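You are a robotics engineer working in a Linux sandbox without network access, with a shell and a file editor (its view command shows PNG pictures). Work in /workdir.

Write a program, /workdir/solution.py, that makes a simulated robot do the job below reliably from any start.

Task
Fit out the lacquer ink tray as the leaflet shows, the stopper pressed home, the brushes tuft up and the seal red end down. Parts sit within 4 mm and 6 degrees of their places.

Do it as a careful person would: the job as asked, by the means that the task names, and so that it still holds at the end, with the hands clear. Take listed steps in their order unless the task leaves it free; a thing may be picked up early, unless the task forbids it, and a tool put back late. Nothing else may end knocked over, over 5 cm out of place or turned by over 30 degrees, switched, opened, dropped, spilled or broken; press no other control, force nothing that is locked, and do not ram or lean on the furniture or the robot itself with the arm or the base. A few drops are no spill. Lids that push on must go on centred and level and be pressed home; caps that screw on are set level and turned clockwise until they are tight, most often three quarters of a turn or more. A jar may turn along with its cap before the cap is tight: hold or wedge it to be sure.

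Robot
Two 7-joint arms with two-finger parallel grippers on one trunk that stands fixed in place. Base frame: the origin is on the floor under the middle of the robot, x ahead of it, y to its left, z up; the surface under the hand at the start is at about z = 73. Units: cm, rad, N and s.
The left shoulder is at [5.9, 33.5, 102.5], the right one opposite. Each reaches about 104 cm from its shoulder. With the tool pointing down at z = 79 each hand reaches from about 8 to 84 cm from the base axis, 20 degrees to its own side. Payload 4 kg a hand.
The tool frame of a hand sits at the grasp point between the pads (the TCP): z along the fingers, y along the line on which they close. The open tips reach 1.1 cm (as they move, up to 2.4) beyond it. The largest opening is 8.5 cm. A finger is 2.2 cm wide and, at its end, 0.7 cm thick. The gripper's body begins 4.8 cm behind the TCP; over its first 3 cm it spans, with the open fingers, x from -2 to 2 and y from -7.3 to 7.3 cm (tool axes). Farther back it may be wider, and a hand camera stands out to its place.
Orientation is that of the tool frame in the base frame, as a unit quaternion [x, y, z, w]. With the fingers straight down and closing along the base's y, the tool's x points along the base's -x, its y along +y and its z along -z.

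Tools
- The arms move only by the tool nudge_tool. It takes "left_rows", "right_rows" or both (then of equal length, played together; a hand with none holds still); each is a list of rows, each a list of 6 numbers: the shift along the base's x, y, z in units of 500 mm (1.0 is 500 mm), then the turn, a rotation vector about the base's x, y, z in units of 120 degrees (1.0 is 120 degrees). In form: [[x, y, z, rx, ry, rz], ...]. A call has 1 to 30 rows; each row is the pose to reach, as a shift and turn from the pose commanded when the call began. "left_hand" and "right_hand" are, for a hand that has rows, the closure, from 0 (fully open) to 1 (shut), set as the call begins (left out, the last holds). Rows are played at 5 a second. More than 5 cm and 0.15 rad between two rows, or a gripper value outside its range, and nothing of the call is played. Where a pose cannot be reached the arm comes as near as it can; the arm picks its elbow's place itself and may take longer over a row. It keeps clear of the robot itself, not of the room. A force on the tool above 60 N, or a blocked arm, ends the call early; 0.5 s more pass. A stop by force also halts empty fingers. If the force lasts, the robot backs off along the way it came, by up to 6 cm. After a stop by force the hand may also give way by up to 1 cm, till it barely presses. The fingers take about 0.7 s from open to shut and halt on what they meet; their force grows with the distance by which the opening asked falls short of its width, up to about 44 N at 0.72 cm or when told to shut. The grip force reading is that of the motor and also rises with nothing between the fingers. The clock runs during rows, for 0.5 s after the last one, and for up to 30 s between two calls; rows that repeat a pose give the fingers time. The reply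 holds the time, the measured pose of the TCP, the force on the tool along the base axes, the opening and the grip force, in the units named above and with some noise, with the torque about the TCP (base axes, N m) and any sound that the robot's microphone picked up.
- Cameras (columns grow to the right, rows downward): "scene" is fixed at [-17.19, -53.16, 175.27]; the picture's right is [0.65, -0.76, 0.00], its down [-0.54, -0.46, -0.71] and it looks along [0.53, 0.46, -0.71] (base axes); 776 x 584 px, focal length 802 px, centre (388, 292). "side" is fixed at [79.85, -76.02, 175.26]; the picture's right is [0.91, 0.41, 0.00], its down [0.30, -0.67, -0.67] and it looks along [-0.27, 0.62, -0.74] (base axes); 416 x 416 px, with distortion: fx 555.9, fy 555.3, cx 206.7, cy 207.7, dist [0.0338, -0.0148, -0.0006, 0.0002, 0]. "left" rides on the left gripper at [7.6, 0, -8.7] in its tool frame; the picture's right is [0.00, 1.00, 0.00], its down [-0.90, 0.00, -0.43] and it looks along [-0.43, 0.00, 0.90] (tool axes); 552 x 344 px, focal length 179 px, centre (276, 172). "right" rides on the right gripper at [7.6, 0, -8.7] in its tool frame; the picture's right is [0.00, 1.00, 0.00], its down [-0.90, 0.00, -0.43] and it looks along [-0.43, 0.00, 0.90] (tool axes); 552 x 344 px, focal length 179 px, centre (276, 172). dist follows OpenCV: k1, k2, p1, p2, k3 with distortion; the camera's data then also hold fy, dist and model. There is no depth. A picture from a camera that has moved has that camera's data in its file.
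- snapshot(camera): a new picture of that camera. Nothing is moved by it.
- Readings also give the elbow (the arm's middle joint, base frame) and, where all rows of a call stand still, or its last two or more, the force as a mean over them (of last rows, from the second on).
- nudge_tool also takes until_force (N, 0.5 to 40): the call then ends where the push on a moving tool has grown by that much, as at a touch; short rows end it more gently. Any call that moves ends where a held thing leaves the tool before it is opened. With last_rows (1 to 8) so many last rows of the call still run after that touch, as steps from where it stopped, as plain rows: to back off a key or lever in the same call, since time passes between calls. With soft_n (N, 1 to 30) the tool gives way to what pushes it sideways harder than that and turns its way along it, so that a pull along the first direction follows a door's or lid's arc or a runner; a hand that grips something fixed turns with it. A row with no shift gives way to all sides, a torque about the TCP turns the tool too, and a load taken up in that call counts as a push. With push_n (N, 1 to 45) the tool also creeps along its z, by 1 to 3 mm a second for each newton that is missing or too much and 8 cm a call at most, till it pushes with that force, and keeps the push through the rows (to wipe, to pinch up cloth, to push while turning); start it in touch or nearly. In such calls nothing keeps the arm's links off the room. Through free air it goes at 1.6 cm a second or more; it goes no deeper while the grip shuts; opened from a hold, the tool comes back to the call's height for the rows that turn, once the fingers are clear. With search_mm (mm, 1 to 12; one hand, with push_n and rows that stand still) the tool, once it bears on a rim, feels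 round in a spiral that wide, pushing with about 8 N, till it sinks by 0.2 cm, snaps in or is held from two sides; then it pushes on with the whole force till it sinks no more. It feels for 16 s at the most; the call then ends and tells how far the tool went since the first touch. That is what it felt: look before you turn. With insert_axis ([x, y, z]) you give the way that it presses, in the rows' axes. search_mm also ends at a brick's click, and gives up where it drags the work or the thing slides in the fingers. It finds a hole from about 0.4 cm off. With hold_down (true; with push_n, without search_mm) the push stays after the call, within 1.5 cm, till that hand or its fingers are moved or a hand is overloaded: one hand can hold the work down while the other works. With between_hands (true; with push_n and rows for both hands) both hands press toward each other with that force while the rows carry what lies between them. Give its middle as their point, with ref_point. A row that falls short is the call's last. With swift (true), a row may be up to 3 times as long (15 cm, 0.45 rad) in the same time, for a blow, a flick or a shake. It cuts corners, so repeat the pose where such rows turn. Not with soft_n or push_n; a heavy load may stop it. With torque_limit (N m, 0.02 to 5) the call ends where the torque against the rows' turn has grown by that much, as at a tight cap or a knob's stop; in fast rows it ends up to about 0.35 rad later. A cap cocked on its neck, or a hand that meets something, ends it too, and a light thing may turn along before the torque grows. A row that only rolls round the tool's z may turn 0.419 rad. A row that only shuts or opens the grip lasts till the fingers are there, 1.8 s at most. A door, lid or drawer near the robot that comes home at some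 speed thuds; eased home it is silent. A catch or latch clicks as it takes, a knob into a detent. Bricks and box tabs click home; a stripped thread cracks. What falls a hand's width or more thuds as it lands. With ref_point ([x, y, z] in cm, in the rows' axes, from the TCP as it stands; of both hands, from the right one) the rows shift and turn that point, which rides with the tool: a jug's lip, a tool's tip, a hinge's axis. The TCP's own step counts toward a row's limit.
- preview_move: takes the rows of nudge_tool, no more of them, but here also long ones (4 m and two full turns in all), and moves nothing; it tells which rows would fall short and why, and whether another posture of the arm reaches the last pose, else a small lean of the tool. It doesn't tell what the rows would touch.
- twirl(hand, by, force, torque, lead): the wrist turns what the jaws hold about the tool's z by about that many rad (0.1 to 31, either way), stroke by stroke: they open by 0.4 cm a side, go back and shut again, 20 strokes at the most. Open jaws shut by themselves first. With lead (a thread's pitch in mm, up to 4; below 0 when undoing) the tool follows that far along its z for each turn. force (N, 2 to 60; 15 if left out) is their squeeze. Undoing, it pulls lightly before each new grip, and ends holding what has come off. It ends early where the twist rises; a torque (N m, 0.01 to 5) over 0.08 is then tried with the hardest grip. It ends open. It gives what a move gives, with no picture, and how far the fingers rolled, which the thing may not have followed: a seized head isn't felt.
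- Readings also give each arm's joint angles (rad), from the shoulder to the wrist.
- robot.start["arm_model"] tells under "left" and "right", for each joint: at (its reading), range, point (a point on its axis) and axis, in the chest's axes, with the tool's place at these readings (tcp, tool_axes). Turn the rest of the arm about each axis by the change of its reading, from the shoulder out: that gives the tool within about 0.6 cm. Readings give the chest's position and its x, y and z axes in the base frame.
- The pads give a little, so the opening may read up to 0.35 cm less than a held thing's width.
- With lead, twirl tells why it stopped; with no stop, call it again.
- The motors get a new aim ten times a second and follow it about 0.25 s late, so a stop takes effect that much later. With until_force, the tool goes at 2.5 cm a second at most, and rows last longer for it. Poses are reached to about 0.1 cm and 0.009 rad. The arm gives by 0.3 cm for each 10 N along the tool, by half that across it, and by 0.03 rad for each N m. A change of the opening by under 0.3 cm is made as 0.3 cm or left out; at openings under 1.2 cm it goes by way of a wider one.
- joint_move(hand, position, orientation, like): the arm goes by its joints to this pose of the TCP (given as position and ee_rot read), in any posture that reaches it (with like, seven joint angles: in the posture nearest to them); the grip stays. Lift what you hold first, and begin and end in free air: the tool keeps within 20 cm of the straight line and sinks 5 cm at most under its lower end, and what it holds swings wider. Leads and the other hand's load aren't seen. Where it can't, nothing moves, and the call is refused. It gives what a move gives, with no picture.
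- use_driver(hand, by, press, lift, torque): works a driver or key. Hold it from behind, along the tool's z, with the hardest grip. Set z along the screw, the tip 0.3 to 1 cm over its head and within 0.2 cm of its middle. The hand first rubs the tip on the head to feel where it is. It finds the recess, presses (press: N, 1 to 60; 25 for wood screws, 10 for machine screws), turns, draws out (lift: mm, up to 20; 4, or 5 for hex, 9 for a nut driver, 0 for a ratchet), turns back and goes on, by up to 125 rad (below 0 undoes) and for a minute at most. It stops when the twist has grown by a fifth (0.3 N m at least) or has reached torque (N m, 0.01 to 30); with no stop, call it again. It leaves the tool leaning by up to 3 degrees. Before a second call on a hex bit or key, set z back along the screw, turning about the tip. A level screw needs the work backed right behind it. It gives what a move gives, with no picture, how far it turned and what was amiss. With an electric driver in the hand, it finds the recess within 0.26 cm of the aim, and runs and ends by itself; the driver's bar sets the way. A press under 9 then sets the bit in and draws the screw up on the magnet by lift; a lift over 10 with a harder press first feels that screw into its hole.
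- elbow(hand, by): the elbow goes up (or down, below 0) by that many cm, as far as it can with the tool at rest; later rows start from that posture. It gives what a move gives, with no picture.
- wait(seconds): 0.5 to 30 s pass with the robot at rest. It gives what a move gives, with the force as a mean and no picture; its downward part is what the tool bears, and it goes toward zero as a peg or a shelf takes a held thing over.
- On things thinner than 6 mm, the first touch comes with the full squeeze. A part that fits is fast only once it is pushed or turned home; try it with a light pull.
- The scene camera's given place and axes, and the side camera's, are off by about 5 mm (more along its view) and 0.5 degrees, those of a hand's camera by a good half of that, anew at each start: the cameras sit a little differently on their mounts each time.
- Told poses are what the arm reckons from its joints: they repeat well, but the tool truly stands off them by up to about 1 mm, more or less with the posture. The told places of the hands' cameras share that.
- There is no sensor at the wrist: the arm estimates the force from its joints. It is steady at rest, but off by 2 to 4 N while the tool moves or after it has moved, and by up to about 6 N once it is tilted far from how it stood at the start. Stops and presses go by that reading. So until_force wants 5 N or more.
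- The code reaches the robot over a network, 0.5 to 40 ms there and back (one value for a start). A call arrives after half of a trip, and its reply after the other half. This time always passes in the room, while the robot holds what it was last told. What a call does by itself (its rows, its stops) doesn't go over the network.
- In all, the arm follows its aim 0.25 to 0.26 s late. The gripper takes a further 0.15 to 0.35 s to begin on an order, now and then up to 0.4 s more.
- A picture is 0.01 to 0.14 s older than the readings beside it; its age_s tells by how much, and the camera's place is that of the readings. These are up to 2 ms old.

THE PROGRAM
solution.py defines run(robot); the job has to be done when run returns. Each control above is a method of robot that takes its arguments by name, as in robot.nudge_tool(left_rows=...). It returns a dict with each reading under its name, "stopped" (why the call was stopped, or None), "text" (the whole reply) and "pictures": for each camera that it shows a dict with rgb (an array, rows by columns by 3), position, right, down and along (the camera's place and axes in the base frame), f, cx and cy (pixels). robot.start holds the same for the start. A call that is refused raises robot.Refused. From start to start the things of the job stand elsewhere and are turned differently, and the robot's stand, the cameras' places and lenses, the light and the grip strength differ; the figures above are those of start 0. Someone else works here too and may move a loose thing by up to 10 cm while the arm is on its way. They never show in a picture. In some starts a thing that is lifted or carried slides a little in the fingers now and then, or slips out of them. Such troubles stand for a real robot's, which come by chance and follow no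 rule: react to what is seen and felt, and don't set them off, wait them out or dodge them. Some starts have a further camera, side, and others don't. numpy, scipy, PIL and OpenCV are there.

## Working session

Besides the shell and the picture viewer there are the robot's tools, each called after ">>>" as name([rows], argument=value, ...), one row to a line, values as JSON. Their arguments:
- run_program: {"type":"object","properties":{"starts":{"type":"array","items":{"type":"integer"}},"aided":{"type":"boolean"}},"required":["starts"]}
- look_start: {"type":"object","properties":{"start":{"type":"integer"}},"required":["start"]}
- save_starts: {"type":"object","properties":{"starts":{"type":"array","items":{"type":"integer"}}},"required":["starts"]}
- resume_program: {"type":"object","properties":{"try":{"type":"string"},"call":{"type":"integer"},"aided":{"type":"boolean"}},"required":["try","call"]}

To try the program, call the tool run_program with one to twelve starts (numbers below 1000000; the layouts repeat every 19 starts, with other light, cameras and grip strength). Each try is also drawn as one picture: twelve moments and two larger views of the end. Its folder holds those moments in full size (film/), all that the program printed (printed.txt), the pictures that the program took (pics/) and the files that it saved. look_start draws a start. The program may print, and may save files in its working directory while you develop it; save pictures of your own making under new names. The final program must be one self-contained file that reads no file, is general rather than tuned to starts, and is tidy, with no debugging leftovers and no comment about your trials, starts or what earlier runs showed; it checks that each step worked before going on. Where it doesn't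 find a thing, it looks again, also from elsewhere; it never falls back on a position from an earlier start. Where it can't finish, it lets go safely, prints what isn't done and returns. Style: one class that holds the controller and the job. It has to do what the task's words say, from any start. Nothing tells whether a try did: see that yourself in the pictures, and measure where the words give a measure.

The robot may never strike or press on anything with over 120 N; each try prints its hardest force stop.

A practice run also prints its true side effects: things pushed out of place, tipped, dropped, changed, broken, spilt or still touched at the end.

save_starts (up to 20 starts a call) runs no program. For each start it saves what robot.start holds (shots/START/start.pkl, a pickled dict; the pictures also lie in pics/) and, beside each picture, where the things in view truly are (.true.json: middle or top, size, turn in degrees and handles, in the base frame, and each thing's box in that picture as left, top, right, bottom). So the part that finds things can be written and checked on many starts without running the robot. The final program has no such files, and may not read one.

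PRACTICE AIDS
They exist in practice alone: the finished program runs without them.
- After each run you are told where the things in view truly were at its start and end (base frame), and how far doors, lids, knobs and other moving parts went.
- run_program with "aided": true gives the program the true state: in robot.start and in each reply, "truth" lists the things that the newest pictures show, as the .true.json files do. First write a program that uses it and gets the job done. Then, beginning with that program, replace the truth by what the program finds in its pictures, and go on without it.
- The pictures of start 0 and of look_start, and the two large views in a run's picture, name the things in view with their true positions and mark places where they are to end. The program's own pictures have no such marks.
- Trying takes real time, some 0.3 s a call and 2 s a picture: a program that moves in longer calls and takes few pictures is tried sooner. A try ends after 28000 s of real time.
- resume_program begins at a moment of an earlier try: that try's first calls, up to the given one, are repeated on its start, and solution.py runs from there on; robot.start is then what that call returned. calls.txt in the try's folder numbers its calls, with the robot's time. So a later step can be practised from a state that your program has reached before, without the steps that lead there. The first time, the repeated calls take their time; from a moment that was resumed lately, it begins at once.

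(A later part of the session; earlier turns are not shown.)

```bash
cd /workdir && cat src/c_vision.py src/d_finder.py
```

```text
# ------------------------------------------------------------------------------------- seeing

DARK, EDGE_NOISE, EDGE_CONTRAST = 0.12, 0.06, 0.07


def view_of(picture):
    """A picture with its camera, its colours and the strength of its edges in each direction."""
    pose = shift(*picture["position"])
    pose[:3, :3] = Rotation.from_matrix(np.array([picture[key] for key in ("right", "down", "along")]).T).as_matrix()
    image = cv2.GaussianBlur(np.float32(picture["rgb"]) / 255, (0, 0), 0.6)
    colours = cv2.transform(np.log(cv2.GaussianBlur(image, (0, 0), 0.6) + 0.04),
                            np.array([[1 / 3, 1 / 3, 1 / 3], [1, -1, 0], [0, 1, -1]]))
    x, y = (cv2.Sobel(np.log(image + DARK), -1, k, 1 - k) / 8 for k in (1, 0))
    return SimpleNamespace(pose=pose, focal=picture["f"], shape=image.shape[:2],
                           centre=np.array([picture["cx"], picture["cy"]]) - 0.5, image=image, colours=colours,
                           tensor=np.dstack([(x * x).sum(2), (y * y).sum(2), (x * y).sum(2)]), features=None, layers={})


def project(view, points, pose=np.eye(4)):
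    """The pixels of these points, and their depths."""
    local = carry(np.float32(inverse(view.pose) @ pose), np.float32(points))
    depth = np.maximum(local[..., 2], 0.05)
    return view.centre + view.focal * local[..., :2] / depth[..., None], depth


def render(view, solids):
    """The depth and the material that the view would show, at half its resolution."""
    size = np.array(view.shape[::-1]) // 2
    depth, material = np.full(size[::-1], 999.0, np.float32), np.zeros(size[::-1], np.uint8)
    for solid in solids:
        pixels, depths = project(view, solid.corners)
        low = np.clip(np.floor(pixels.min(0) / 2), 0, size).astype(int)
        high = np.clip(np.ceil(pixels.max(0) / 2) + 1, 0, size).astype(int)
        if depths.max() < 0.1 or (high <= low).any():
            continue
        window = np.s_[low[1]:high[1], low[0]:high[0]]
        rows, columns = 2 * np.mgrid[window] + 0.5
        rays = np.stack([columns - view.centre[0], rows - view.centre[1], np.full(rows.shape, view.focal)], -1)
        reach = strike(solid, view.pose[:3, 3], rays.reshape(-1, 3) @ view.pose[:3, :3].T / view.focal)[0]
        nearer = reach.reshape(rows.shape) < depth[window]
        depth[window][nearer] = reach[nearer.ravel()]
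        material[window][nearer] = MATERIALS.index(solid.material)
    return depth, material


def sample(image, pixels, blend=cv2.INTER_LINEAR):
    """The picture's values between its pixels."""
    flat = pixels.reshape(-1, pixels.shape[-2], 2).astype(np.float32)
    values = cv2.remap(image, flat, None, blend, borderMode=cv2.BORDER_REPLICATE)
    return values.reshape(pixels.shape[:-1] + image.shape[2:])


def outline(model, pose, eye):
    """Which of the model's edge points show from this place as a border, a fold or a change of colour."""
    eye = carry(inverse(pose), eye)
    points = model.edges.points
    rays = points - eye
    distance = np.linalg.norm(rays, axis=1)
    across = unit(np.cross(rays, model.edges.along))
    rays = unit(np.vstack([rays, rays + 0.012 * across, rays - 0.012 * across]))
    reach, normal, material = np.full(len(rays), 1e3), np.zeros_like(rays), np.zeros(len(rays), int)
    for solid in model.solids:
        met, face = strike(solid, eye, rays)
        nearer = met < reach
        reach[nearer], normal[nearer] = met[nearer], solid.normals[face[nearer]]
        material[nearer] = MATERIALS.index(solid.material)
    reach, normal, material = (np.split(values, 3) for values in (reach, normal, material))
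    border = (np.maximum(*reach[1:]) > distance + 0.4) & (abs(reach[1] - reach[2]) > 0.4)
    return (reach[0] > distance - 0.05) & (border | (material[1] != material[2]) | ((normal[1] * normal[2]).sum(1) < 0.8) & (reach[1] < 1e3))


def unhidden(cover, pixels, depths):
    """Whether the points lie in the picture and before all else that it shows."""
    return depths < sample(cover, pixels / 2 - 0.25, cv2.INTER_NEAREST)


def edge_terms(sight, model, pose, reach):
    """Looks across each edge of the model for the edge in the picture.

    Returns rows of: the edge point, how its pixel moves with it, the way to the edge found and its weight.
    """
    view = sight.view
    shown = outline(model, pose, view.pose[:3, 3])
    points, along = carry(pose, model.edges.points[shown]), model.edges.along[shown] @ pose[:3, :3].T
    pixels, depths = project(view, points)
    free = unhidden(sight.cover, pixels, depths)
    if not free.any():
        return np.zeros((0, 8))
    points, pixels, depths = points[free], pixels[free], depths[free]
    run = (project(view, points + 0.01 * along[free])[0] - pixels) * 100 * model.edges.length[shown][free, None]
    tangent = unit(run)
    normal = tangent[:, ::-1] * (1, -1)
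    offsets = np.arange(-reach - 1, reach + 1.1, 0.5)
    lines = pixels[:, None] + offsets[:, None] * normal[:, None]
    profile = sum(sample(view.image, lines + side * tangent[:, None]) for side in (-1, 0, 1)) / 3
    slope = np.linalg.norm(profile[:, 2:] - profile[:, :-2], axis=2)
    before, here, after = slope[:, :-2], slope[:, 1:-1], slope[:, 2:]
    contrast = here / (profile[:, 2:-2].mean(2) + DARK) * (here >= before) * (here > after)
    pick = np.arange(len(points)), (np.sqrt(contrast) * np.exp(-(offsets[2:-2] / reach) ** 2)).argmax(1)
    way = offsets[2:-2][pick[1]] + 0.25 * (after - before)[pick] / np.maximum((2 * here - before - after)[pick], 1e-6)
    weight = contrast[pick] ** 2 / (contrast[pick] ** 2 + EDGE_NOISE ** 2) * np.minimum(np.linalg.norm(run, axis=1) / 3, 1.0)
    lean = ((pixels - view.centre) * normal).sum(1, keepdims=True) / view.focal
    gradient = np.c_[normal, -lean] @ view.pose[:3, :3].T * (view.focal / depths[:, None])
    return np.c_[points, gradient, np.clip(way, -reach, reach), weight]


def robust_step(matrix, offsets, weights, stiffness, strain, scale):
    """The step that explains the offsets, outliers aside, against springs to the expected pose."""
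    step = np.zeros(matrix.shape[1])
    for _ in range(4):
        weight = weights / (1 + ((offsets - matrix @ step) / scale) ** 2) ** 2
        information = matrix.T @ (matrix * weight[:, None]) + stiffness
        step = np.linalg.solve(information, matrix.T @ (weight * offsets) - stiffness @ strain)
    return step


def springs(spread, axes=np.eye(3)):
    """The stiffness for a pose known to within these spreads (cm and degrees) along these axes."""
    frame = np.kron(np.eye(2), axes)
    return frame @ np.diag((np.asarray(spread, float) * np.repeat([1.0, np.pi / 180], 3)) ** -2) @ frame.T


def align(sights, model, pose, stiffness, reaches=(4, 3, 2, 2), expected=None, about=None):
    """The pose at which the model's edges lie on those of the pictures."""
    expected = pose if expected is None else expected
    middle = shift(*(model.middle if about is None else about))
    for reach in reaches:
        terms = np.vstack([edge_terms(sight, model, pose, reach) for sight in sights])
        centre = (pose @ middle)[:3, 3]
        strain = difference(expected @ middle, pose @ middle)
        levers = np.c_[terms[:, 3:6], np.cross(terms[:, :3] - centre, terms[:, 3:6])]
        pose = stepped(pose, robust_step(levers, terms[:, 6], terms[:, 7], stiffness, strain, reach / 2), centre)
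    return pose


def likelihood(features, material):
    """The logarithm of how well each colour fits the material."""
    mean, spread = np.split(np.array(COLOURS[material]), 2)
    red, yellow = unit(mean[1:])
    whiten = np.array([[1, 0, 0], [0, red, yellow], [0, -yellow, red]]) / spread[:, None]
    scores = cv2.transform(features, np.c_[whiten, -whiten @ mean] / 2)
    return -3.5 * cv2.log(cv2.transform(scores * scores, np.ones((1, 4)))) - np.float32(np.log(spread.prod()))


def lighting(view, expected, usual):
    """The colour that the light gives the board at each pixel, told from the bare board and table nearby."""
    means = np.float32([colour[:3] for colour in COLOURS.values()])
    colours = view.colours[::4, ::4] - means[expected[::2, ::2]] + means[1]
    field = np.broadcast_to(np.float32(usual), colours.shape)
    for tolerance, reach in ((2.0, 40), (1.0, 9)):
        misfit = (((colours - field) / (0.4, 0.04, 0.05) / tolerance) ** 2).sum(2, keepdims=True)
        weight = np.float32(np.isin(expected[::2, ::2, None], (1, 2)) / (1 + misfit) ** 2)
        sums = cv2.GaussianBlur(np.dstack([weight * (colours - field), weight]), (0, 0), reach)
        field = field + sums[..., :3] / (sums[..., 3:] + 0.04)
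    return cv2.resize(field, view.shape[::-1])


def sight_of(view, layers, model, board_colour):
    """What a view tells about a model, given the rendered layers of everything else."""
    depths = np.stack([depth for depth, _ in layers])
    expected = np.take_along_axis(np.stack([material for _, material in layers]), depths.argmin(0)[None], 0)[0]
    cover = cv2.erode(depths.min(0), np.ones((3, 3))) + 0.3
    cover[[0, -1]] = cover[:, [0, -1]] = 0
    if view.features is None:
        view.features = view.colours - lighting(view, expected, board_colour) + np.float32(COLOURS["board"][:3])
        view.best = np.max([likelihood(view.features, material) for material in MATERIALS], 0)
    background = view.best - 2
    for index in np.unique(expected):
        region = cv2.resize(np.uint8(expected == index), view.shape[::-1], interpolation=cv2.INTER_NEAREST)
        region = cv2.dilate(region, np.ones((3, 3))) > 0
        known = likelihood(view.features[region][None], MATERIALS[index])[0] if index else view.best[region] - 0.5
        background[region] = np.maximum(background[region], known)
    evidence = {index: np.clip(likelihood(view.features, MATERIALS[index]) - background, -2, 2)
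                for index in np.unique(model.faces.materials)}
    return SimpleNamespace(view=view, cover=cover, evidence=evidence, expected=expected)


def exposed(model, pose, eye):
    """Which of the model's face points can be seen from this place."""
    eye = carry(inverse(pose), eye)
    rays = model.faces.points - eye
    shown = (rays * model.faces.normals).sum(1) < 0
    if len(model.solids) > 1:
        shown[shown] = np.min([strike(solid, eye, rays[shown])[0] for solid in model.solids], 0) > 0.995
    return shown


def witness(sight, model, pose):
    """The face and edge points that a view can tell about, for poses near this one."""
    eye = sight.view.pose[:3, 3]
    faces, edges = exposed(model, pose, eye), outline(model, pose, eye)
    return SimpleNamespace(sight=sight, weight=20 / max(np.linalg.norm(carry(pose, model.middle) - eye), 12),
                           points=model.faces.points[faces], normals=model.faces.normals[faces],
                           materials=model.faces.materials[faces], area=model.faces.area,
                           edges=model.edges.points[edges], runs=(model.edges.along * model.edges.length[:, None])[edges])


def support(witnesses, poses):
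    """For each pose: the colour evidence and its area, and the length of edges found and looked for."""
    totals = np.zeros((4, len(poses)))
    for each in witnesses:
        view, cover = each.sight.view, each.sight.cover
        if len(each.points):
            pixels, depths = project(view, each.points, poses)
            rays = unit(carry(inverse(poses), view.pose[:3, 3])[:, None] - each.points)
            area = each.weight * each.area * np.maximum((rays * each.normals).sum(-1), 0) * unhidden(cover, pixels, depths)
            for index in np.unique(each.materials):
                pick = each.materials == index
                totals[0] += (sample(each.sight.evidence[index], pixels[:, pick]) * area[:, pick]).sum(1)
            totals[1] += area.sum(1)
        if len(each.edges):
            pixels, depths = project(view, each.edges, poses)
            run = project(view, each.edges + 0.1 * each.runs, poses)[0] - pixels
            tensor, (x, y) = sample(view.tensor, pixels), np.moveaxis(unit(run), -1, 0)
            across = tensor[..., 0] * y * y + tensor[..., 1] * x * x - 2 * tensor[..., 2] * x * y
            along = tensor[..., 0] + tensor[..., 1] - across
            length = each.weight * np.linalg.norm(each.runs, axis=1) * unhidden(cover, pixels, depths)
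            totals[2] += (length * across / (across + 3 * along + EDGE_CONTRAST ** 2)).sum(1)
            totals[3] += length.sum(1)
    return totals


def merit(totals):
    return totals[0] + 1.5 * (totals[2] - 0.2 * totals[3])


def judge(sights, model, pose):
    return support([witness(sight, model, pose) for sight in sights], pose[None])[:, 0]


def quality(totals):
    """How well colours and edges bear a pose out, from about 0 for not at all to 1."""
    return (totals[0] / 2 + totals[2]) / (totals[1] + totals[3] + 1)


def clearest(sights, model, pose, count):
    """The sights that show most of the model."""
    def shown(sight):
        pixels, depths = project(sight.view, model.edges.points, pose)
        return (unhidden(sight.cover, pixels, depths) / depths).sum()

    return sorted(sights, key=shown, reverse=True)[:count]


def rested(model, poses, floors):
    """The poses raised or lowered until they bear on what is under them."""
    points = carry(poses, np.vstack([model.edges.points[::2], model.faces.points[::3]]))
    poses = poses.copy()
    poses[:, 2, 3] += np.clip(0, -headroom(floors[0], points), -headroom(floors[1], points))
    return poses


def leeway(model, distance):
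    """The shifts and turns (rad) that each move the model by about this distance."""
    arms = np.hypot(np.roll(model.size, 1), np.roll(model.size, 2)) / 2
    return np.r_[[distance] * 3, np.minimum(1.3 * distance / arms, 0.5 * distance)]


def polish(sights, model, pose, spread, floors=None, pivot=None, rounds=9):
    """Climbs to the pose that suits the pictures best, by ever narrower random trials."""
    random, root = np.random.default_rng(0), np.diag(spread)
    middle = shift(*model.middle) if pivot is None else pivot
    for count in range(rounds):
        if count % 3 == 0:
            witnesses = [witness(sight, model, pose) for sight in sights]
        steps = random.standard_normal((90, 6)) @ root.T
        steps[0] = 0
        trials = pose @ middle @ rigid(steps) @ inverse(middle)
        if floors is not None:
            trials = rested(model, trials, floors)
            steps[:, :3] = (inverse(pose @ middle) @ trials @ middle)[:, :3, 3]
        elite = steps[np.argsort(-merit(support(witnesses, trials)))[:14]]
        root = np.linalg.cholesky(0.7 * elite.T @ elite / len(elite) + 0.12 * root @ root.T)
        pose = pose @ middle @ rigid(elite.mean(0)) @ inverse(middle)
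    return pose


def laid(model, attitude):
    """The attitude moved so that the model lies on the origin."""
    return shift(*-carry(attitude, model.middle)[:2], -carry(attitude, model.corners)[:, 2].min()) @ attitude


def seeds(sights, model, attitudes, ground, area, count):
    """The likeliest places for a part that lies on the ground in one of these attitudes."""
    pitch = 0.4
    grid = np.stack(np.meshgrid(*(np.arange(low, high, pitch) for low, high in area), [0.0], indexing="ij"), -1)[:, :, 0]
    grid[..., 2] = heights(ground, grid)
    charts, scores = {}, []
    for attitude in attitudes:
        points = carry(attitude, model.faces.points - 0.1 * model.faces.normals)
        weights = np.clip(model.faces.normals @ attitude[2, :3] + 0.25, 0, 1)
        keys = np.c_[np.round(points[:, 2] / 1.2).astype(int), model.faces.materials]
        reach, total = int(np.abs(points[:, :2]).max() / pitch) + 1, 0
        for level, index in np.unique(keys[weights > 0], axis=0):
            if (level, index) not in charts:
                seen = [(sight, *project(sight.view, grid + (0, 0, 1.2 * level))) for sight in sights]
                charts[level, index] = np.float32(sum(
                    sample(sight.evidence[index], pixels) * unhidden(sight.cover, pixels, depths - 1) * 20 / np.maximum(depths, 12)
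                    for sight, pixels, depths in seen))
            kernel, pick = np.zeros((2 * reach + 1,) * 2, np.float32), (keys == (level, index)).all(1)
            np.add.at(kernel, tuple(np.round(points[pick, :2] / pitch).astype(int).T + reach), weights[pick])
            total = total + cv2.filter2D(charts[level, index], -1, kernel, borderType=cv2.BORDER_CONSTANT)
        scores.append(total - 0.6 * cv2.GaussianBlur(total, (0, 0), 1.5 / pitch))
    chosen, best, peaks = np.argmax(scores, 0), np.max(scores, 0), []
    best[abs(grid[..., 2] - TABLE_HEIGHT) > 10] = -np.inf
    for _ in range(count):
        peak = np.unravel_index(best.argmax(), best.shape)
        peaks.append(shift(*grid[peak]) @ attitudes[chosen[peak]])
        near = abs(carry(inverse(peaks[-1]), grid) - model.middle) < model.size / 2 + 1.0
        best[near.all(-1)] = -np.inf
    return peaks


def levelled(model, pose):
    """The pose turned about the model's middle into the nearest attitude in which it can lie."""
    ups = np.array([(attitude @ twin)[2, :3] for attitude in model.attitudes for twin in (np.eye(4), *model.twins)])
    if len(model.symmetries) > 4:
        bearing = np.degrees(np.arctan2(pose[2, 1], pose[2, 0]))
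        ups = carry(turn("z", bearing), np.c_[np.hypot(ups[:, 0], ups[:, 1]), 0 * ups[:, 2], ups[:, 2]])
    else:
        ups = carry(model.symmetries, ups).reshape(-1, 3)
    up = pose[:3, :3] @ ups[(ups @ pose[2, :3]).argmax()]
    lean = unit(np.cross(up, (0, 0, 1))) * np.arccos(min(up[2], 1.0))
    return stepped(pose, np.r_[0, 0, 0, lean], carry(pose, model.middle))


def squared(model, pose):
    """The pose of a round model spun about its axis so that its y is level; other poses stay as they are."""
    if len(model.symmetries) <= 4:
        return pose
    if pose[2, 2] > 0.999:
        return pose @ turn("z", -np.degrees(np.arctan2(pose[1, 0], pose[0, 0])))
    return pose @ turn("z", np.degrees(np.arctan2(pose[2, 1], pose[2, 0])))


def calibrate(sights, model, guess):
    """The pose of a level thing and the error of a camera's mount that best explain that camera's views."""
    stiffness = np.zeros((12, 12))
    stiffness[:6, :6], stiffness[6:, 6:] = springs([3, 3, 0.03, 0.01, 0.01, 3]), springs([0.3] * 6)
    scale, matrices, offsets = np.sqrt(springs([0.06, 0.06, 0.06, 0.3, 0.3, 0.12])), [], []
    for sight in sights:
        seen = polish([sight], model, guess, np.array([0.5, 0.5, 0.3, 0.01, 0.01, 0.01]))
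        seen = align([sight], model, seen, springs([0.5] * 3 + [1.0] * 3), (3, 2, 2))
        axes, arm = sight.view.pose[:3, :3], guess[:3, 3] - sight.view.pose[:3, 3]
        matrices.append(scale @ np.c_[np.eye(6), -np.block([[axes, np.cross(axes.T, arm).T], [0 * axes, axes]])])
        offsets.append(scale @ difference(guess, seen))
    step = robust_step(np.vstack(matrices), np.concatenate(offsets), 1.0, stiffness, np.zeros(12), 6.0)
    return stepped(guess, step[:6]), rigid(step[6:])
```

```bash
cd /workdir && cat src/e_planner.py && sed -n 1,330p src/f_job.py
```

```text
# ----------------------------------------------------------------------------------- planning

MAX_LEAN, FULL_GAP = 65.0, 8.52
ROW_UNITS = np.repeat([50.0, np.radians(120)], 3)


@functools.lru_cache(maxsize=None)
def gripper_points(gap):
    """Points on the pads' ends, on the whole fingers, and on the body of the gripper."""
    solids = gripper_solids(gap)
    pads = np.vstack([solid.corners for solid in solids[:2]])
    fingers = [solid.corners for solid in solids[:8]] + [edge_points([solid], 0.5).points for solid in solids[:6]]
    fingers += [edge_points([solid], 0.9).points for solid in solids[6:8]]
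    body = [solid.corners for solid in solids[8:]] + [face_points(solids[6:], 1.3).points]
    body = np.vstack(body)
    return np.float32(pads[pads[:, 2] > 0]), np.float32(np.vstack(fingers)), np.float32(body[body[:, 2] < -4.7])


def grasps_of(part, pinch):
    """Poses of the tool in the part's frame, by direction and by place, and how insecure each hold is."""
    low, high = np.array([(pinch.xs[k], 0.0, pinch.zs[k]) for k in (0, 1)])
    xs, zs = (np.linspace(a - 1.05, b + 1.05, 2 * round((b - a + 2.1) / 0.3) + 1) if b - a < 4
              else np.linspace(a, b, 17) for a, b in (pinch.xs, pinch.zs))
    places = np.array([(x, 0.0, z) for x in xs for z in zs])
    flips = (0, 180) if len(part.symmetries) % 2 else (0,)
    turns = np.array([turn("y", pitch) @ turn("z", flip) for pitch in range(0, 360, 15) for flip in flips])
    tools = rigid(np.c_[places, 0 * places]) @ turns[:, None] @ shift(z=1.1 - fingertip(pinch.width))
    contacts = np.clip(places, low, high)
    x, _, z = np.moveaxis((contacts - places) @ turns[:, :3, :3], -1, 0)
    bite = np.min([1.1 - abs(x), 1.1 - z, (1.8 - abs(x) - z) / np.sqrt(2)], 0)
    cost = 0.6 / np.maximum(bite, 0.1) ** 2 + part.heft * np.linalg.norm(carry(pinch.frame, contacts) - part.balance, axis=1)
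    pad = tools[..., 2, :] @ np.c_[gripper_solids(pinch.width)[0].corners, np.ones(12)].T
    cost[(bite < 0.35) | (pad.min(-1) < pinch.span[0]) | (pad.max(-1) > pinch.span[1])] = np.inf
    return pinch.frame @ tools, cost


def site_of(relief, solids):
    """The reliefs, with their margins, that the gripper must clear where these solids lie."""
    whole = relief_of(solids, relief)
    return SimpleNamespace(shut=widened(relief, 0.1), open=widened(whole, 0.1), body=widened(whole, 0.7),
                           near=widened(relief, 0.5), far=widened(relief, 1.5))


def fit_at(site, tools, width, allowance):
    """For each pose of the tool at a site: how cramped it is, the best opening, and how far it must stay up."""
    tools, options = np.float32(tools), []
    shut = carry(tools, gripper_points(width)[1])
    for slack, cost in ((1.6, 0.0), (0.7, 0.6)):
        gap = float(np.clip(width + slack, 1.4, FULL_GAP))
        fingers, body = (carry(tools, points) for points in gripper_points(gap)[1:])
        drop = np.max([0.12 - headroom(site.shut, shut), 0.12 - headroom(site.open, fingers),
                       0.6 - headroom(site.body, body), np.zeros(len(tools))], 0)
        cost += (0.8 * (headroom(site.near, fingers) + drop < 0) + 0.8 * (headroom(site.far, body) + drop < 1.2)
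                 + 0.5 * (drop > 0) + 2.5 * drop)
        options.append([np.where(drop > allowance, np.inf, cost), np.full(len(tools), gap), drop])
    return np.where(options[0][0] <= options[1][0], *options)


def cheapest(own, ends, examine, limit):
    """The row of least cost and its best column at each end, or None if it costs more than the limit.

    The tables of the ends hold lower bounds; examine(end, rows, columns) gives what is still to be added.
    """
    checked = [np.zeros(table.shape, bool) for table in ends]
    for batch in itertools.count(20, 10):
        totals = own + sum(table.min(1) for table in ends)
        rows = np.argsort(totals)[:batch]
        rows = rows[totals[rows] < limit]
        if not len(rows):
            return None
        columns = [table[rows].argmin(1) for table in ends]
        fresh = [~marks[rows, picks] for marks, picks in zip(checked, columns)]
        if not any(flags[0] for flags in fresh):
            return totals[rows[0]], rows[0], [picks[0] for picks in columns]
        for end, flags in enumerate(fresh):
            if flags.any():
                index = rows[flags], columns[end][flags]
                ends[end][index] += examine(end, *index)
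                checked[end][index] = True


def straight(start, end):
    """Closely spaced poses from one to another."""
    return stepped(start, np.linspace(0, 1, 400)[:, None] * difference(start, end))


def sweeps(start, end, home):
    """The ways from one pose to another, each with how much of a detour it is.

    They turn either way round: as the tool leans, or upright in between, or also drawn toward a home place.
    """
    shares = np.linspace(0, 1, 400)[:, None]
    relative = Rotation.from_matrix(end[:3, :3] @ start[:3, :3].T)
    yaw = 2 * np.arctan2(*relative.as_quat(canonical=True)[2:])
    swing = (Rotation.from_rotvec([0, 0, -yaw]) * relative).as_rotvec()
    shifts, bulge = shares * (end - start)[:3, 3], np.clip(4 * np.minimum(shares, 1 - shares), 0, 1)
    for total in (yaw, yaw - np.copysign(2 * np.pi, yaw)):
        turns = Rotation.from_rotvec(shares * (0, 0, total)) * Rotation.from_rotvec(shares * swing)
        axes = turns.apply(start[:3, 2])
        righting = unit(np.cross(axes, (0, 0, -1))) * np.arccos(np.clip(-axes[:, 2:], -1, 1))
        for righted, drawn in ((0, 0.0), (0, 0.4), (1, 0.0), (1, 0.4)):
            steps = np.c_[shifts + drawn * bulge * (home - start[:3, 3] - shifts) * (1, 1, 0),
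                          (Rotation.from_rotvec(righted * bulge * righting) * turns).as_rotvec()]
            yield stepped(start, steps), righted, drawn + 0.05 * abs(total)


def paced(poses, pace):
    """Rows along closely spaced poses, at most the pace apart, and closer at both ends."""
    turns = Rotation.from_matrix(poses[:, :3, :3])
    lengths = np.maximum(np.linalg.norm(np.diff(poses[:, :3, 3], axis=0), axis=1) / pace,
                         (turns[1:] * turns[:-1].inv()).magnitude() / 0.12).cumsum()
    middles = np.arange(int(lengths[-1] + 3) if lengths[-1] > 0.5 else 1) + 0.5
    marks = np.minimum(np.minimum(middles, middles[::-1]) / 2, 1).cumsum()
    return list(poses[1:][np.searchsorted(lengths, lengths[-1] * marks[:-1] / marks[-1])]) + [poses[-1]]


# ------------------------------------------------------------------------------------- the job

STEPS = ["short divider", "long divider", "inkstone", "rest", "pot", "dropper", "lid", "stopper", "ink stick",
         "stand", "bamboo brush", "black brush", "red brush", "seal"]
PRESSES = {"lid": 25.0, "stopper": 45.0}
FOUND, SEEN, HOST_SEEN = 0.5, 0.35, 0.25
HOVER, LOOK_GAP = 3.0, 5.0
PROBES = [(0.0, 0.0), (0.001, 0.0), (0.1, 0.0), (-0.1, 0.0), (0.0, 0.1), (0.0, -0.1), (0.2, 0.0), (-0.2, 0.0),
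          (0.1, 0.1), (-0.1, -0.1), (0.1, -0.1), (-0.1, 0.1)]


class InkTrayJob:
    """Drives the robot, keeps track of where everything is, and works through the leaflet.

    A step that goes wrong raises RuntimeError; the hand then lets go safely and the step begins anew.
    """

    def __init__(self, robot):
        self.robot, self.reading = robot, robot.start
        self.parts = kit()
        self.cameras = {hand: inverse(self.tool(hand)) @ view_of(robot.start["pictures"][hand]).pose for hand in SIDE}
        self.board_colours = {hand: np.array(BOARD_COLOUR) for hand in SIDE}
        self.views, self.survey_views, self.count = [], [], 0
        self.poses, self.since, self.missing, self.done = {}, {}, set(), []
        self.board, self.fixed = None, [box((-50.0, 150.0), (-100.0, 100.0), (0.0, TABLE_HEIGHT + BOARD), "board")]
        self.ground = self.base = relief_of(self.fixed)
        self.hand, self.held, self.width, self.grasp, self.hold = "right", None, None, None, None

    # ---- moving

    def tool(self, hand=None):
        hand = hand or self.hand
        pose = shift(*self.reading[f"{hand}_position"])
        pose[:3, :3] = Rotation.from_quat(self.reading[f"{hand}_ee_rot"]).as_matrix()
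        return pose

    def gap(self):
        return self.reading[f"{self.hand}_finger_gap"]

    def command(self, control, **arguments):
        """Calls a control of the robot and makes sure that a held part is still there."""
        try:
            self.reading = getattr(self.robot, control)(**arguments)
        except self.robot.Refused as refusal:
            raise RuntimeError(f"the robot refused a move: {refusal}") from refusal
        if self.held:
            self.poses[self.held] = self.tool() @ self.hold
            if self.gap() < self.width - 0.35 or "left the tool" in (self.reading["stopped"] or ""):
                self.missing.add(self.held)
                self.held = None
                raise RuntimeError("it slipped from the fingers")

    def play(self, poses, gap=None, **options):
        """Takes the working hand through these poses. Returns whether something stopped it."""
        if gap is not None:
            options[f"{self.hand}_hand"] = float(np.clip(1 - gap / FULL_GAP, 0, 1))
        origin = self.tool()
        while len(poses):
            steps = np.array([difference(origin, pose) for pose in poses[:30]])
            count = int(np.cumprod(np.linalg.norm(steps[:, 3:], axis=1) < 2.8).sum())
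            self.command("nudge_tool", **{f"{self.hand}_rows": (steps[:count] / ROW_UNITS).tolist()}, **options)
            if self.reading["stopped"]:
                return True
            origin, poses = poses[count - 1], poses[count:]
        return False

    def glide(self, goal, pace=1.5, **options):
        """Moves the tool straight to a pose. Returns whether something stopped it."""
        return self.play(paced(straight(self.tool(), goal), pace), **options)

    def trim(self, goal, slack=0.03):
        """Moves the tool to a nearby pose, to within the slack if the arm can."""
        for _ in range(4):
            if (abs(difference(self.tool(), goal)) < slack * np.array([1.0, 1.0, 2.5, 0.2, 0.2, 0.12])).all():
                break
            self.glide(goal)

    def grip(self, gap):
        self.play([self.tool()] * 2, gap)

    def travel(self, goal, gap=None):
        """Brings the tool to a pose: straight up, across above all things, and straight down."""
        start, joints = self.tool(), np.array(self.reading[f"{self.hand}_joint angles"])
        routes, relief = [], widened(self.relief(), 1.2)
        for poses, righted, detour in sweeps(start, goal, np.array([45.0, 20.0 * SIDE[self.hand], 0.0])):
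            poses[:, 2, 3] = self.safe_heights(relief, poses, max(self.gap(), gap or 0))
            angles, cost = postures(self.hand, poses[np.r_[0:400:14, -1]])
            smooth = abs(np.diff(angles, axis=0)).max() < 0.9 and abs(angles[0, 6] - joints[6]) < 2.0
            routes.append((cost[1:-1].max() + detour + righted * (3.0 if self.held else 0.3) if smooth else np.inf, poses))
        cost, poses = min(routes, key=lambda route: route[0])
        pace = 3.5 if self.held else 4.5
        if start[2, 3] < poses[0, 2, 3] - 0.3:
            self.glide(poses[0], pace)
        if cost < np.inf:
            rows = paced(poses, pace)
            if goal[2, 3] < poses[-1, 2, 3] - 0.3:
                rows += [poses[-1], *paced(straight(poses[-1], goal), 2.5)]
            if self.play(rows[:-1] + [goal], gap):
                self.glide(shift(z=3.0) @ self.tool())
        if not self.reached(goal):
            self.swing_to(goal, gap)

    def swing_to(self, goal, gap):
        """Goes to a pose by the arm's joints, as high as the arm reaches, where rows do not lead there."""
        def raised(pose):
            poses = stepped(pose, np.arange(max(104.0 - pose[2, 3], 0.0), -1.0, -1.0)[:, None] * (0, 0, 1, 0, 0, 0))
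            return poses[np.isfinite(postures(self.hand, poses)[1]).argmax()]

        self.glide(raised(self.tool()), 3.5)
        self.command("joint_move", hand=self.hand, position=raised(goal)[:3, 3].tolist(),
                     orientation=Rotation.from_matrix(goal[:3, :3]).as_quat().tolist(),
                     like=postures(self.hand, goal)[0].tolist())
        if self.glide(goal, 2.5, gap=gap) or not self.reached(goal):
            raise RuntimeError("the arm does not get there")

    def reached(self, goal):
        return (abs(difference(self.tool(), goal)) < np.repeat([0.5, 0.04], 3)).all()

    def safe_heights(self, relief, poses, gap):
        """The heights at which the tool and its load can pass through these poses: rising early, sinking late."""
        points = np.vstack(gripper_points(round(gap, 1))[1:])
        if self.held:
            points = np.vstack([points, carry(self.hold, self.parts[self.held].edges.points[::3])])
        some = np.r_[0:len(poses):6, len(poses) - 1]
        needed = poses[some, 2, 3] - headroom(relief, carry(np.float32(poses[some]), points)) + 1.2
        way = np.r_[0, np.linalg.norm(np.diff(poses[:, :2, 3], axis=0), axis=1).cumsum()]
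        ramps = needed - 0.6 * np.maximum(abs(way[:, None] - way[some]) - 6.0, 0)
        return np.maximum(ramps.max(1), poses[:, 2, 3])

    def use(self, hand):
        """Makes this hand the working one, with the other out of its way."""
        if hand != self.hand:
            self.park()
            self.hand = hand

    def park(self):
        self.visit(upright(38.0, 45.0 * SIDE[self.hand], 102.0), spread=180)

    def visit(self, goal, gap=None, spread=30):
        """Travels to a pose, turned by up to the spread or leaning forward where that suits the arm."""
        turns = np.array([(yaw, lean) for yaw in range(-spread, spread + 1, 10) for lean in (0, 10, 20, 30)])
        goals = np.array([stepped(goal, difference(np.eye(4), turn("y", -lean) @ turn("z", yaw))) for yaw, lean in turns])
        self.travel(goals[(self.discomfort(self.hand, goals) + ((turns / (spread, 30)) ** 2).sum(1) / 2).argmin()], gap)

    def discomfort(self, hand, tools):
        """How awkward each pose of the tool is for this arm, coming from where it stands."""
        lean = np.degrees(np.arccos(np.clip(-tools[..., 2, 2], -1, 1)))
        wrists = tools[..., :3, 3] - WRIST * tools[..., :3, 2]
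        usable = ((lean < MAX_LEAN) & (np.minimum(tools[..., 1, 3] * SIDE[hand], wrists[..., 1] * SIDE[hand]) > -22)
                  & (np.hypot(wrists[..., 0], wrists[..., 1]) > 26))
        result = np.full(lean.shape, np.inf)
        if usable.any():
            angles, cost = postures(hand, tools[usable])
            travel = 0.1 * abs(angles[:, 6] - self.reading[f"{hand}_joint angles"][6]) + 0.4 * (hand != self.hand)
            result[usable] = cost + travel + 0.5 * (lean[usable] / 45) ** 2
        return result

    # ---- knowing what is where

    def look(self):
        """Takes a picture with the working hand's camera."""
        view = view_of(self.robot.snapshot(camera=self.hand)["pictures"][self.hand])
        view.hand, view.gap, view.tool, view.number = self.hand, self.gap(), self.tool(), self.count
        view.pose = view.tool @ self.cameras[self.hand]
        self.count += 1
        if self.held:
            self.poses[self.held], self.since[self.held] = view.tool @ self.hold, view.number
        else:
            self.views = self.views[-9:] + [view]
        return view

    def lay_board(self, pose):
        """Notes the board's pose, and the heights of all that is fixed."""
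        self.board, self.fixed = pose, placed(pose, ground_solids() + fixture_solids())
        self.ground = relief_of(self.fixed + placed(pose, [CLUTTER]))
        self.base = relief_of(placed(pose, ground_solids() + [RACK_BASE]))

    def put(self, name, pose):
        """Notes a thing's pose; what is seated in it goes along."""
        for other in self.done:
            if self.parts[other].host == name:
                self.put(other, pose @ inverse(self.poses[name]) @ self.poses[other])
        self.poses[name] = pose

    def relief(self, without=None):
        return relief_of([solid for name, pose in self.poses.items() if name not in (without, self.held)
                          for solid in placed(pose, self.parts[name].solids)], self.ground)

    def floors(self, name):
        """The lowest and the highest surface on which the thing might lie."""
        if name == "tray":
            return self.base, self.base
        low = relief_of(placed(self.poses["tray"], self.parts["tray"].solids[:1]), self.base)
        return widened(low, -0.3), widened(self.relief(without=name), 0.2)

    def sights(self, name, views):
        """What these views tell about one thing, with all others drawn where they are known to be."""
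        sights = []
        for view in views:
            scene = {"gripper": (view.tool, gripper_solids(view.gap)[:9]), len(self.fixed): (np.eye(4), self.fixed)}
            scene.update({other: (pose, self.parts[other].solids) for other, pose in self.poses.items()
                          if other != name and self.since[other] <= view.number})
            for key, (pose, solids) in scene.items():
                relative = inverse(view.pose) @ pose
                if key not in view.layers or not np.allclose(view.layers[key][0], relative, atol=(0.003, 0.003, 0.003, 0.08)):
                    view.layers[key] = relative, render(view, placed(pose, solids))
            sights.append(sight_of(view, [view.layers[key][1] for key in scene], self.parts[name],
                                   self.board_colours[view.hand]))
        return sights

    def recent(self, name):
        """The views taken since the thing last moved, the newest last."""
        views = {view.number: view for view in self.survey_views + self.views}
        return [views[number] for number in sorted(views) if number >= self.since.get(name, 0)]

    def find(self, name, views, area):
        """Searches an area in these views for a thing. Returns its likeliest pose and how well that fits."""
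        part, sights, floors = self.parts[name], self.sights(name, views), self.floors(name)
        trials = []
        for attitude in part.attitudes:
            spin = len(part.symmetries) > 4 and attitude[2, 2] > 0.9
            yaws = [0] if spin else np.arange(0, 360, 6 if part.size[:2].max() > 12 or attitude[2, 2] < 0.1 else 12)
            yaws = np.arange(-132, -45, 6) if name == "tray" else yaws
            trials += seeds(sights, part, [turn("z", yaw) @ laid(part, attitude) for yaw in yaws], floors[0], area,
                            3 if trials else 6)
        for count, rounds, keep in ((2, 3, 3), (3, 6, 1)):
            trials = [polish(clearest(sights, part, pose, count), part, pose, leeway(part, 2 / rounds), floors, rounds=rounds)
                      for pose in trials]
            trials = sorted(trials, key=lambda pose: -merit(judge(clearest(sights, part, pose, 4), part, pose)))[:keep]
        return self.settle(name, clearest(sights, part, trials[0], 5), trials[0], floors)

    def settle(self, name, sights, pose, floors):
        """Fits a roughly known pose exactly, level on its support unless the pictures speak against that."""
        part = self.parts[name]
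        free = align(sights, part, pose, springs([0.2] * 3 + [3] * 3), (3, 2, 2))
        level = levelled(part, free)
        gaps = [headroom(floor, carry(level, part.edges.points)) for floor in floors]
        level = align(sights, part, shift(z=-min(gaps, key=abs)) @ level, springs([0.3, 0.3, 0.03, 0.1, 0.1, 4]), (3, 2, 2))
        totals = [judge(sights, part, each) for each in (free, level)]
        choice = int(merit(totals[1]) > merit(totals[0]) - 0.04 * totals[0][1:4:2].sum())
        return (free, level)[choice], quality(totals[choice])

    def overlook(self, hand):
        """Looks down on this hand's half of the board from four places."""
        self.use(hand)
        views = []
        for u, v in ((28, 0), (28, 15), (12, 15), (10, 0)):
            self.visit(self.board @ upright(-SIDE[hand] * u, v, 24.0, 90), FULL_GAP)
            views.append(self.look())
        return views

    def find_tray(self):
        """Finds the tray from where the hands stand, or else from further places."""
        views = []
        for self.hand in SIDE:
            views.append(self.look())
        for x, y in ((45, -12), (65, -5), (55, -30), (None, None)):
            pose, fit = self.find("tray", views, ((25, 85), (-35, 35)))
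            if fit > SEEN:
                self.poses["tray"], self.since["tray"] = flat(pose, TABLE_HEIGHT + BOARD), 0
                return self.lay_board(self.poses["tray"])
            if x is not None:
                self.use("left")
                self.park()
                self.use("right")
                self.visit(upright(x, y, 102.0))
                views.append(self.look())
        raise RuntimeError("the tray is not to be seen")

    def correct_camera(self, views):
        """Learns the working camera's colours and true place from these and some closer views of the tray."""
        side, own = SIDE[self.hand], list(views)
        sights = self.sights("tray", views)
        self.board_colours[self.hand] = np.median(
            np.vstack([sight.view.colours[::2, ::2][sight.expected == 1] for sight in sights]), 0)
        for u, v, height, yaw, lean in ((0, 3, 11, 0, 0), (0, -2, 10, 0, 25), (3, 0, 11, 90, 0), (0, -3, 12, 170, 0)):
            self.visit(self.board @ upright(-side * u, v, height, 90 + side * yaw, lean))
            own.append(self.look())
        for view in own:
            view.features = None
        pose, mount = calibrate(self.sights("tray", own[-5:]), self.parts["tray"], self.poses["tray"])
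        self.cameras[self.hand] = self.cameras[self.hand] @ mount
        for view in own:
            view.pose = view.tool @ self.cameras[self.hand]
        self.poses["tray"] = pose
        self.survey_views += views + own[-1:]

    def survey(self):
        """Finds the tray, corrects both cameras on it, and finds all the parts."""
        self.find_tray()
        for hand in SIDE:
            self.correct_camera(self.overlook(hand))
        self.lay_board(self.poses["tray"])
        for name in list(self.parts)[1:]:
            self.poses[name], _ = self.find(name, self.survey_views, self.around(self.board @ shift(y=4.0), 24, 40))
            self.since[name] = 0

    @staticmethod
    def around(pose, depth, width):
        return (pose[0, 3] - depth, pose[0, 3] + depth), (pose[1, 3] - width, pose[1, 3] + width)

    def peek(self, name, distance=None, earlier=()):
        """Looks at a thing from a side that tells much about it, and differs from the earlier views."""
        part, relief = self.parts[name], self.relief(without=name)
        target, face = carry(self.poses[name], part.middle), self.poses[name][:3, :3] @ part.face
        options = [(yaw, rise, lean, stretch) for yaw in range(0, 360, 15) for rise in (25, 40, 55, 70)
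                   for lean in (0, 20, 40) if -30 < 65 - rise - lean < 16 for stretch in (1.0, 1.25, 1.6, 2.0, 2.6)]
        tools = np.array([upright(0, 0, 0, yaw, lean) for yaw, _, lean, _ in options])
        ways = np.array([-(turn("z", yaw) @ turn("y", rise))[:3, 0] for yaw, rise, _, _ in options])
        stretches = np.array(options)[:, 3]
        eyes = ways * stretches[:, None] * (distance or max(9.0, 0.75 * part.size.max()))
        tools[:, :3, 3] = target + eyes - carry(tools, self.cameras["left"][:3, 3])
        cost = 3 * np.log(stretches) - (4 * ways[:, 2] if distance else 3 * abs(ways @ face))
        cost += sum(2 * np.maximum(ways @ unit(view.pose[:3, 3] - target), 0) ** 6 for view in earlier)
        cost += 4 * (headroom(widened(relief, 0.3), target + np.linspace(0.1, 1, 30)[:, None] * eyes[:, None]) < 0)
        points = carry(np.float32(tools), np.vstack(gripper_points(LOOK_GAP)[1:]))
        cost[headroom(widened(self.relief(), 1.5), points) < (6.0 if distance else 1.5)] = np.inf
        costs = np.array([cost + self.discomfort(hand, tools) for hand in SIDE])
        if costs.min() == np.inf:
            raise RuntimeError("no camera gets near it")
        hand, index = np.unravel_index(costs.argmin(), costs.shape)
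        self.use(list(SIDE)[hand])
        self.travel(tools[index], LOOK_GAP)
        return self.look()

    def nearest(self, name, count):
        """The sights of the newest view and of the nearest other ones that were taken since a thing last moved."""
        *older, newest = self.recent(name)
```

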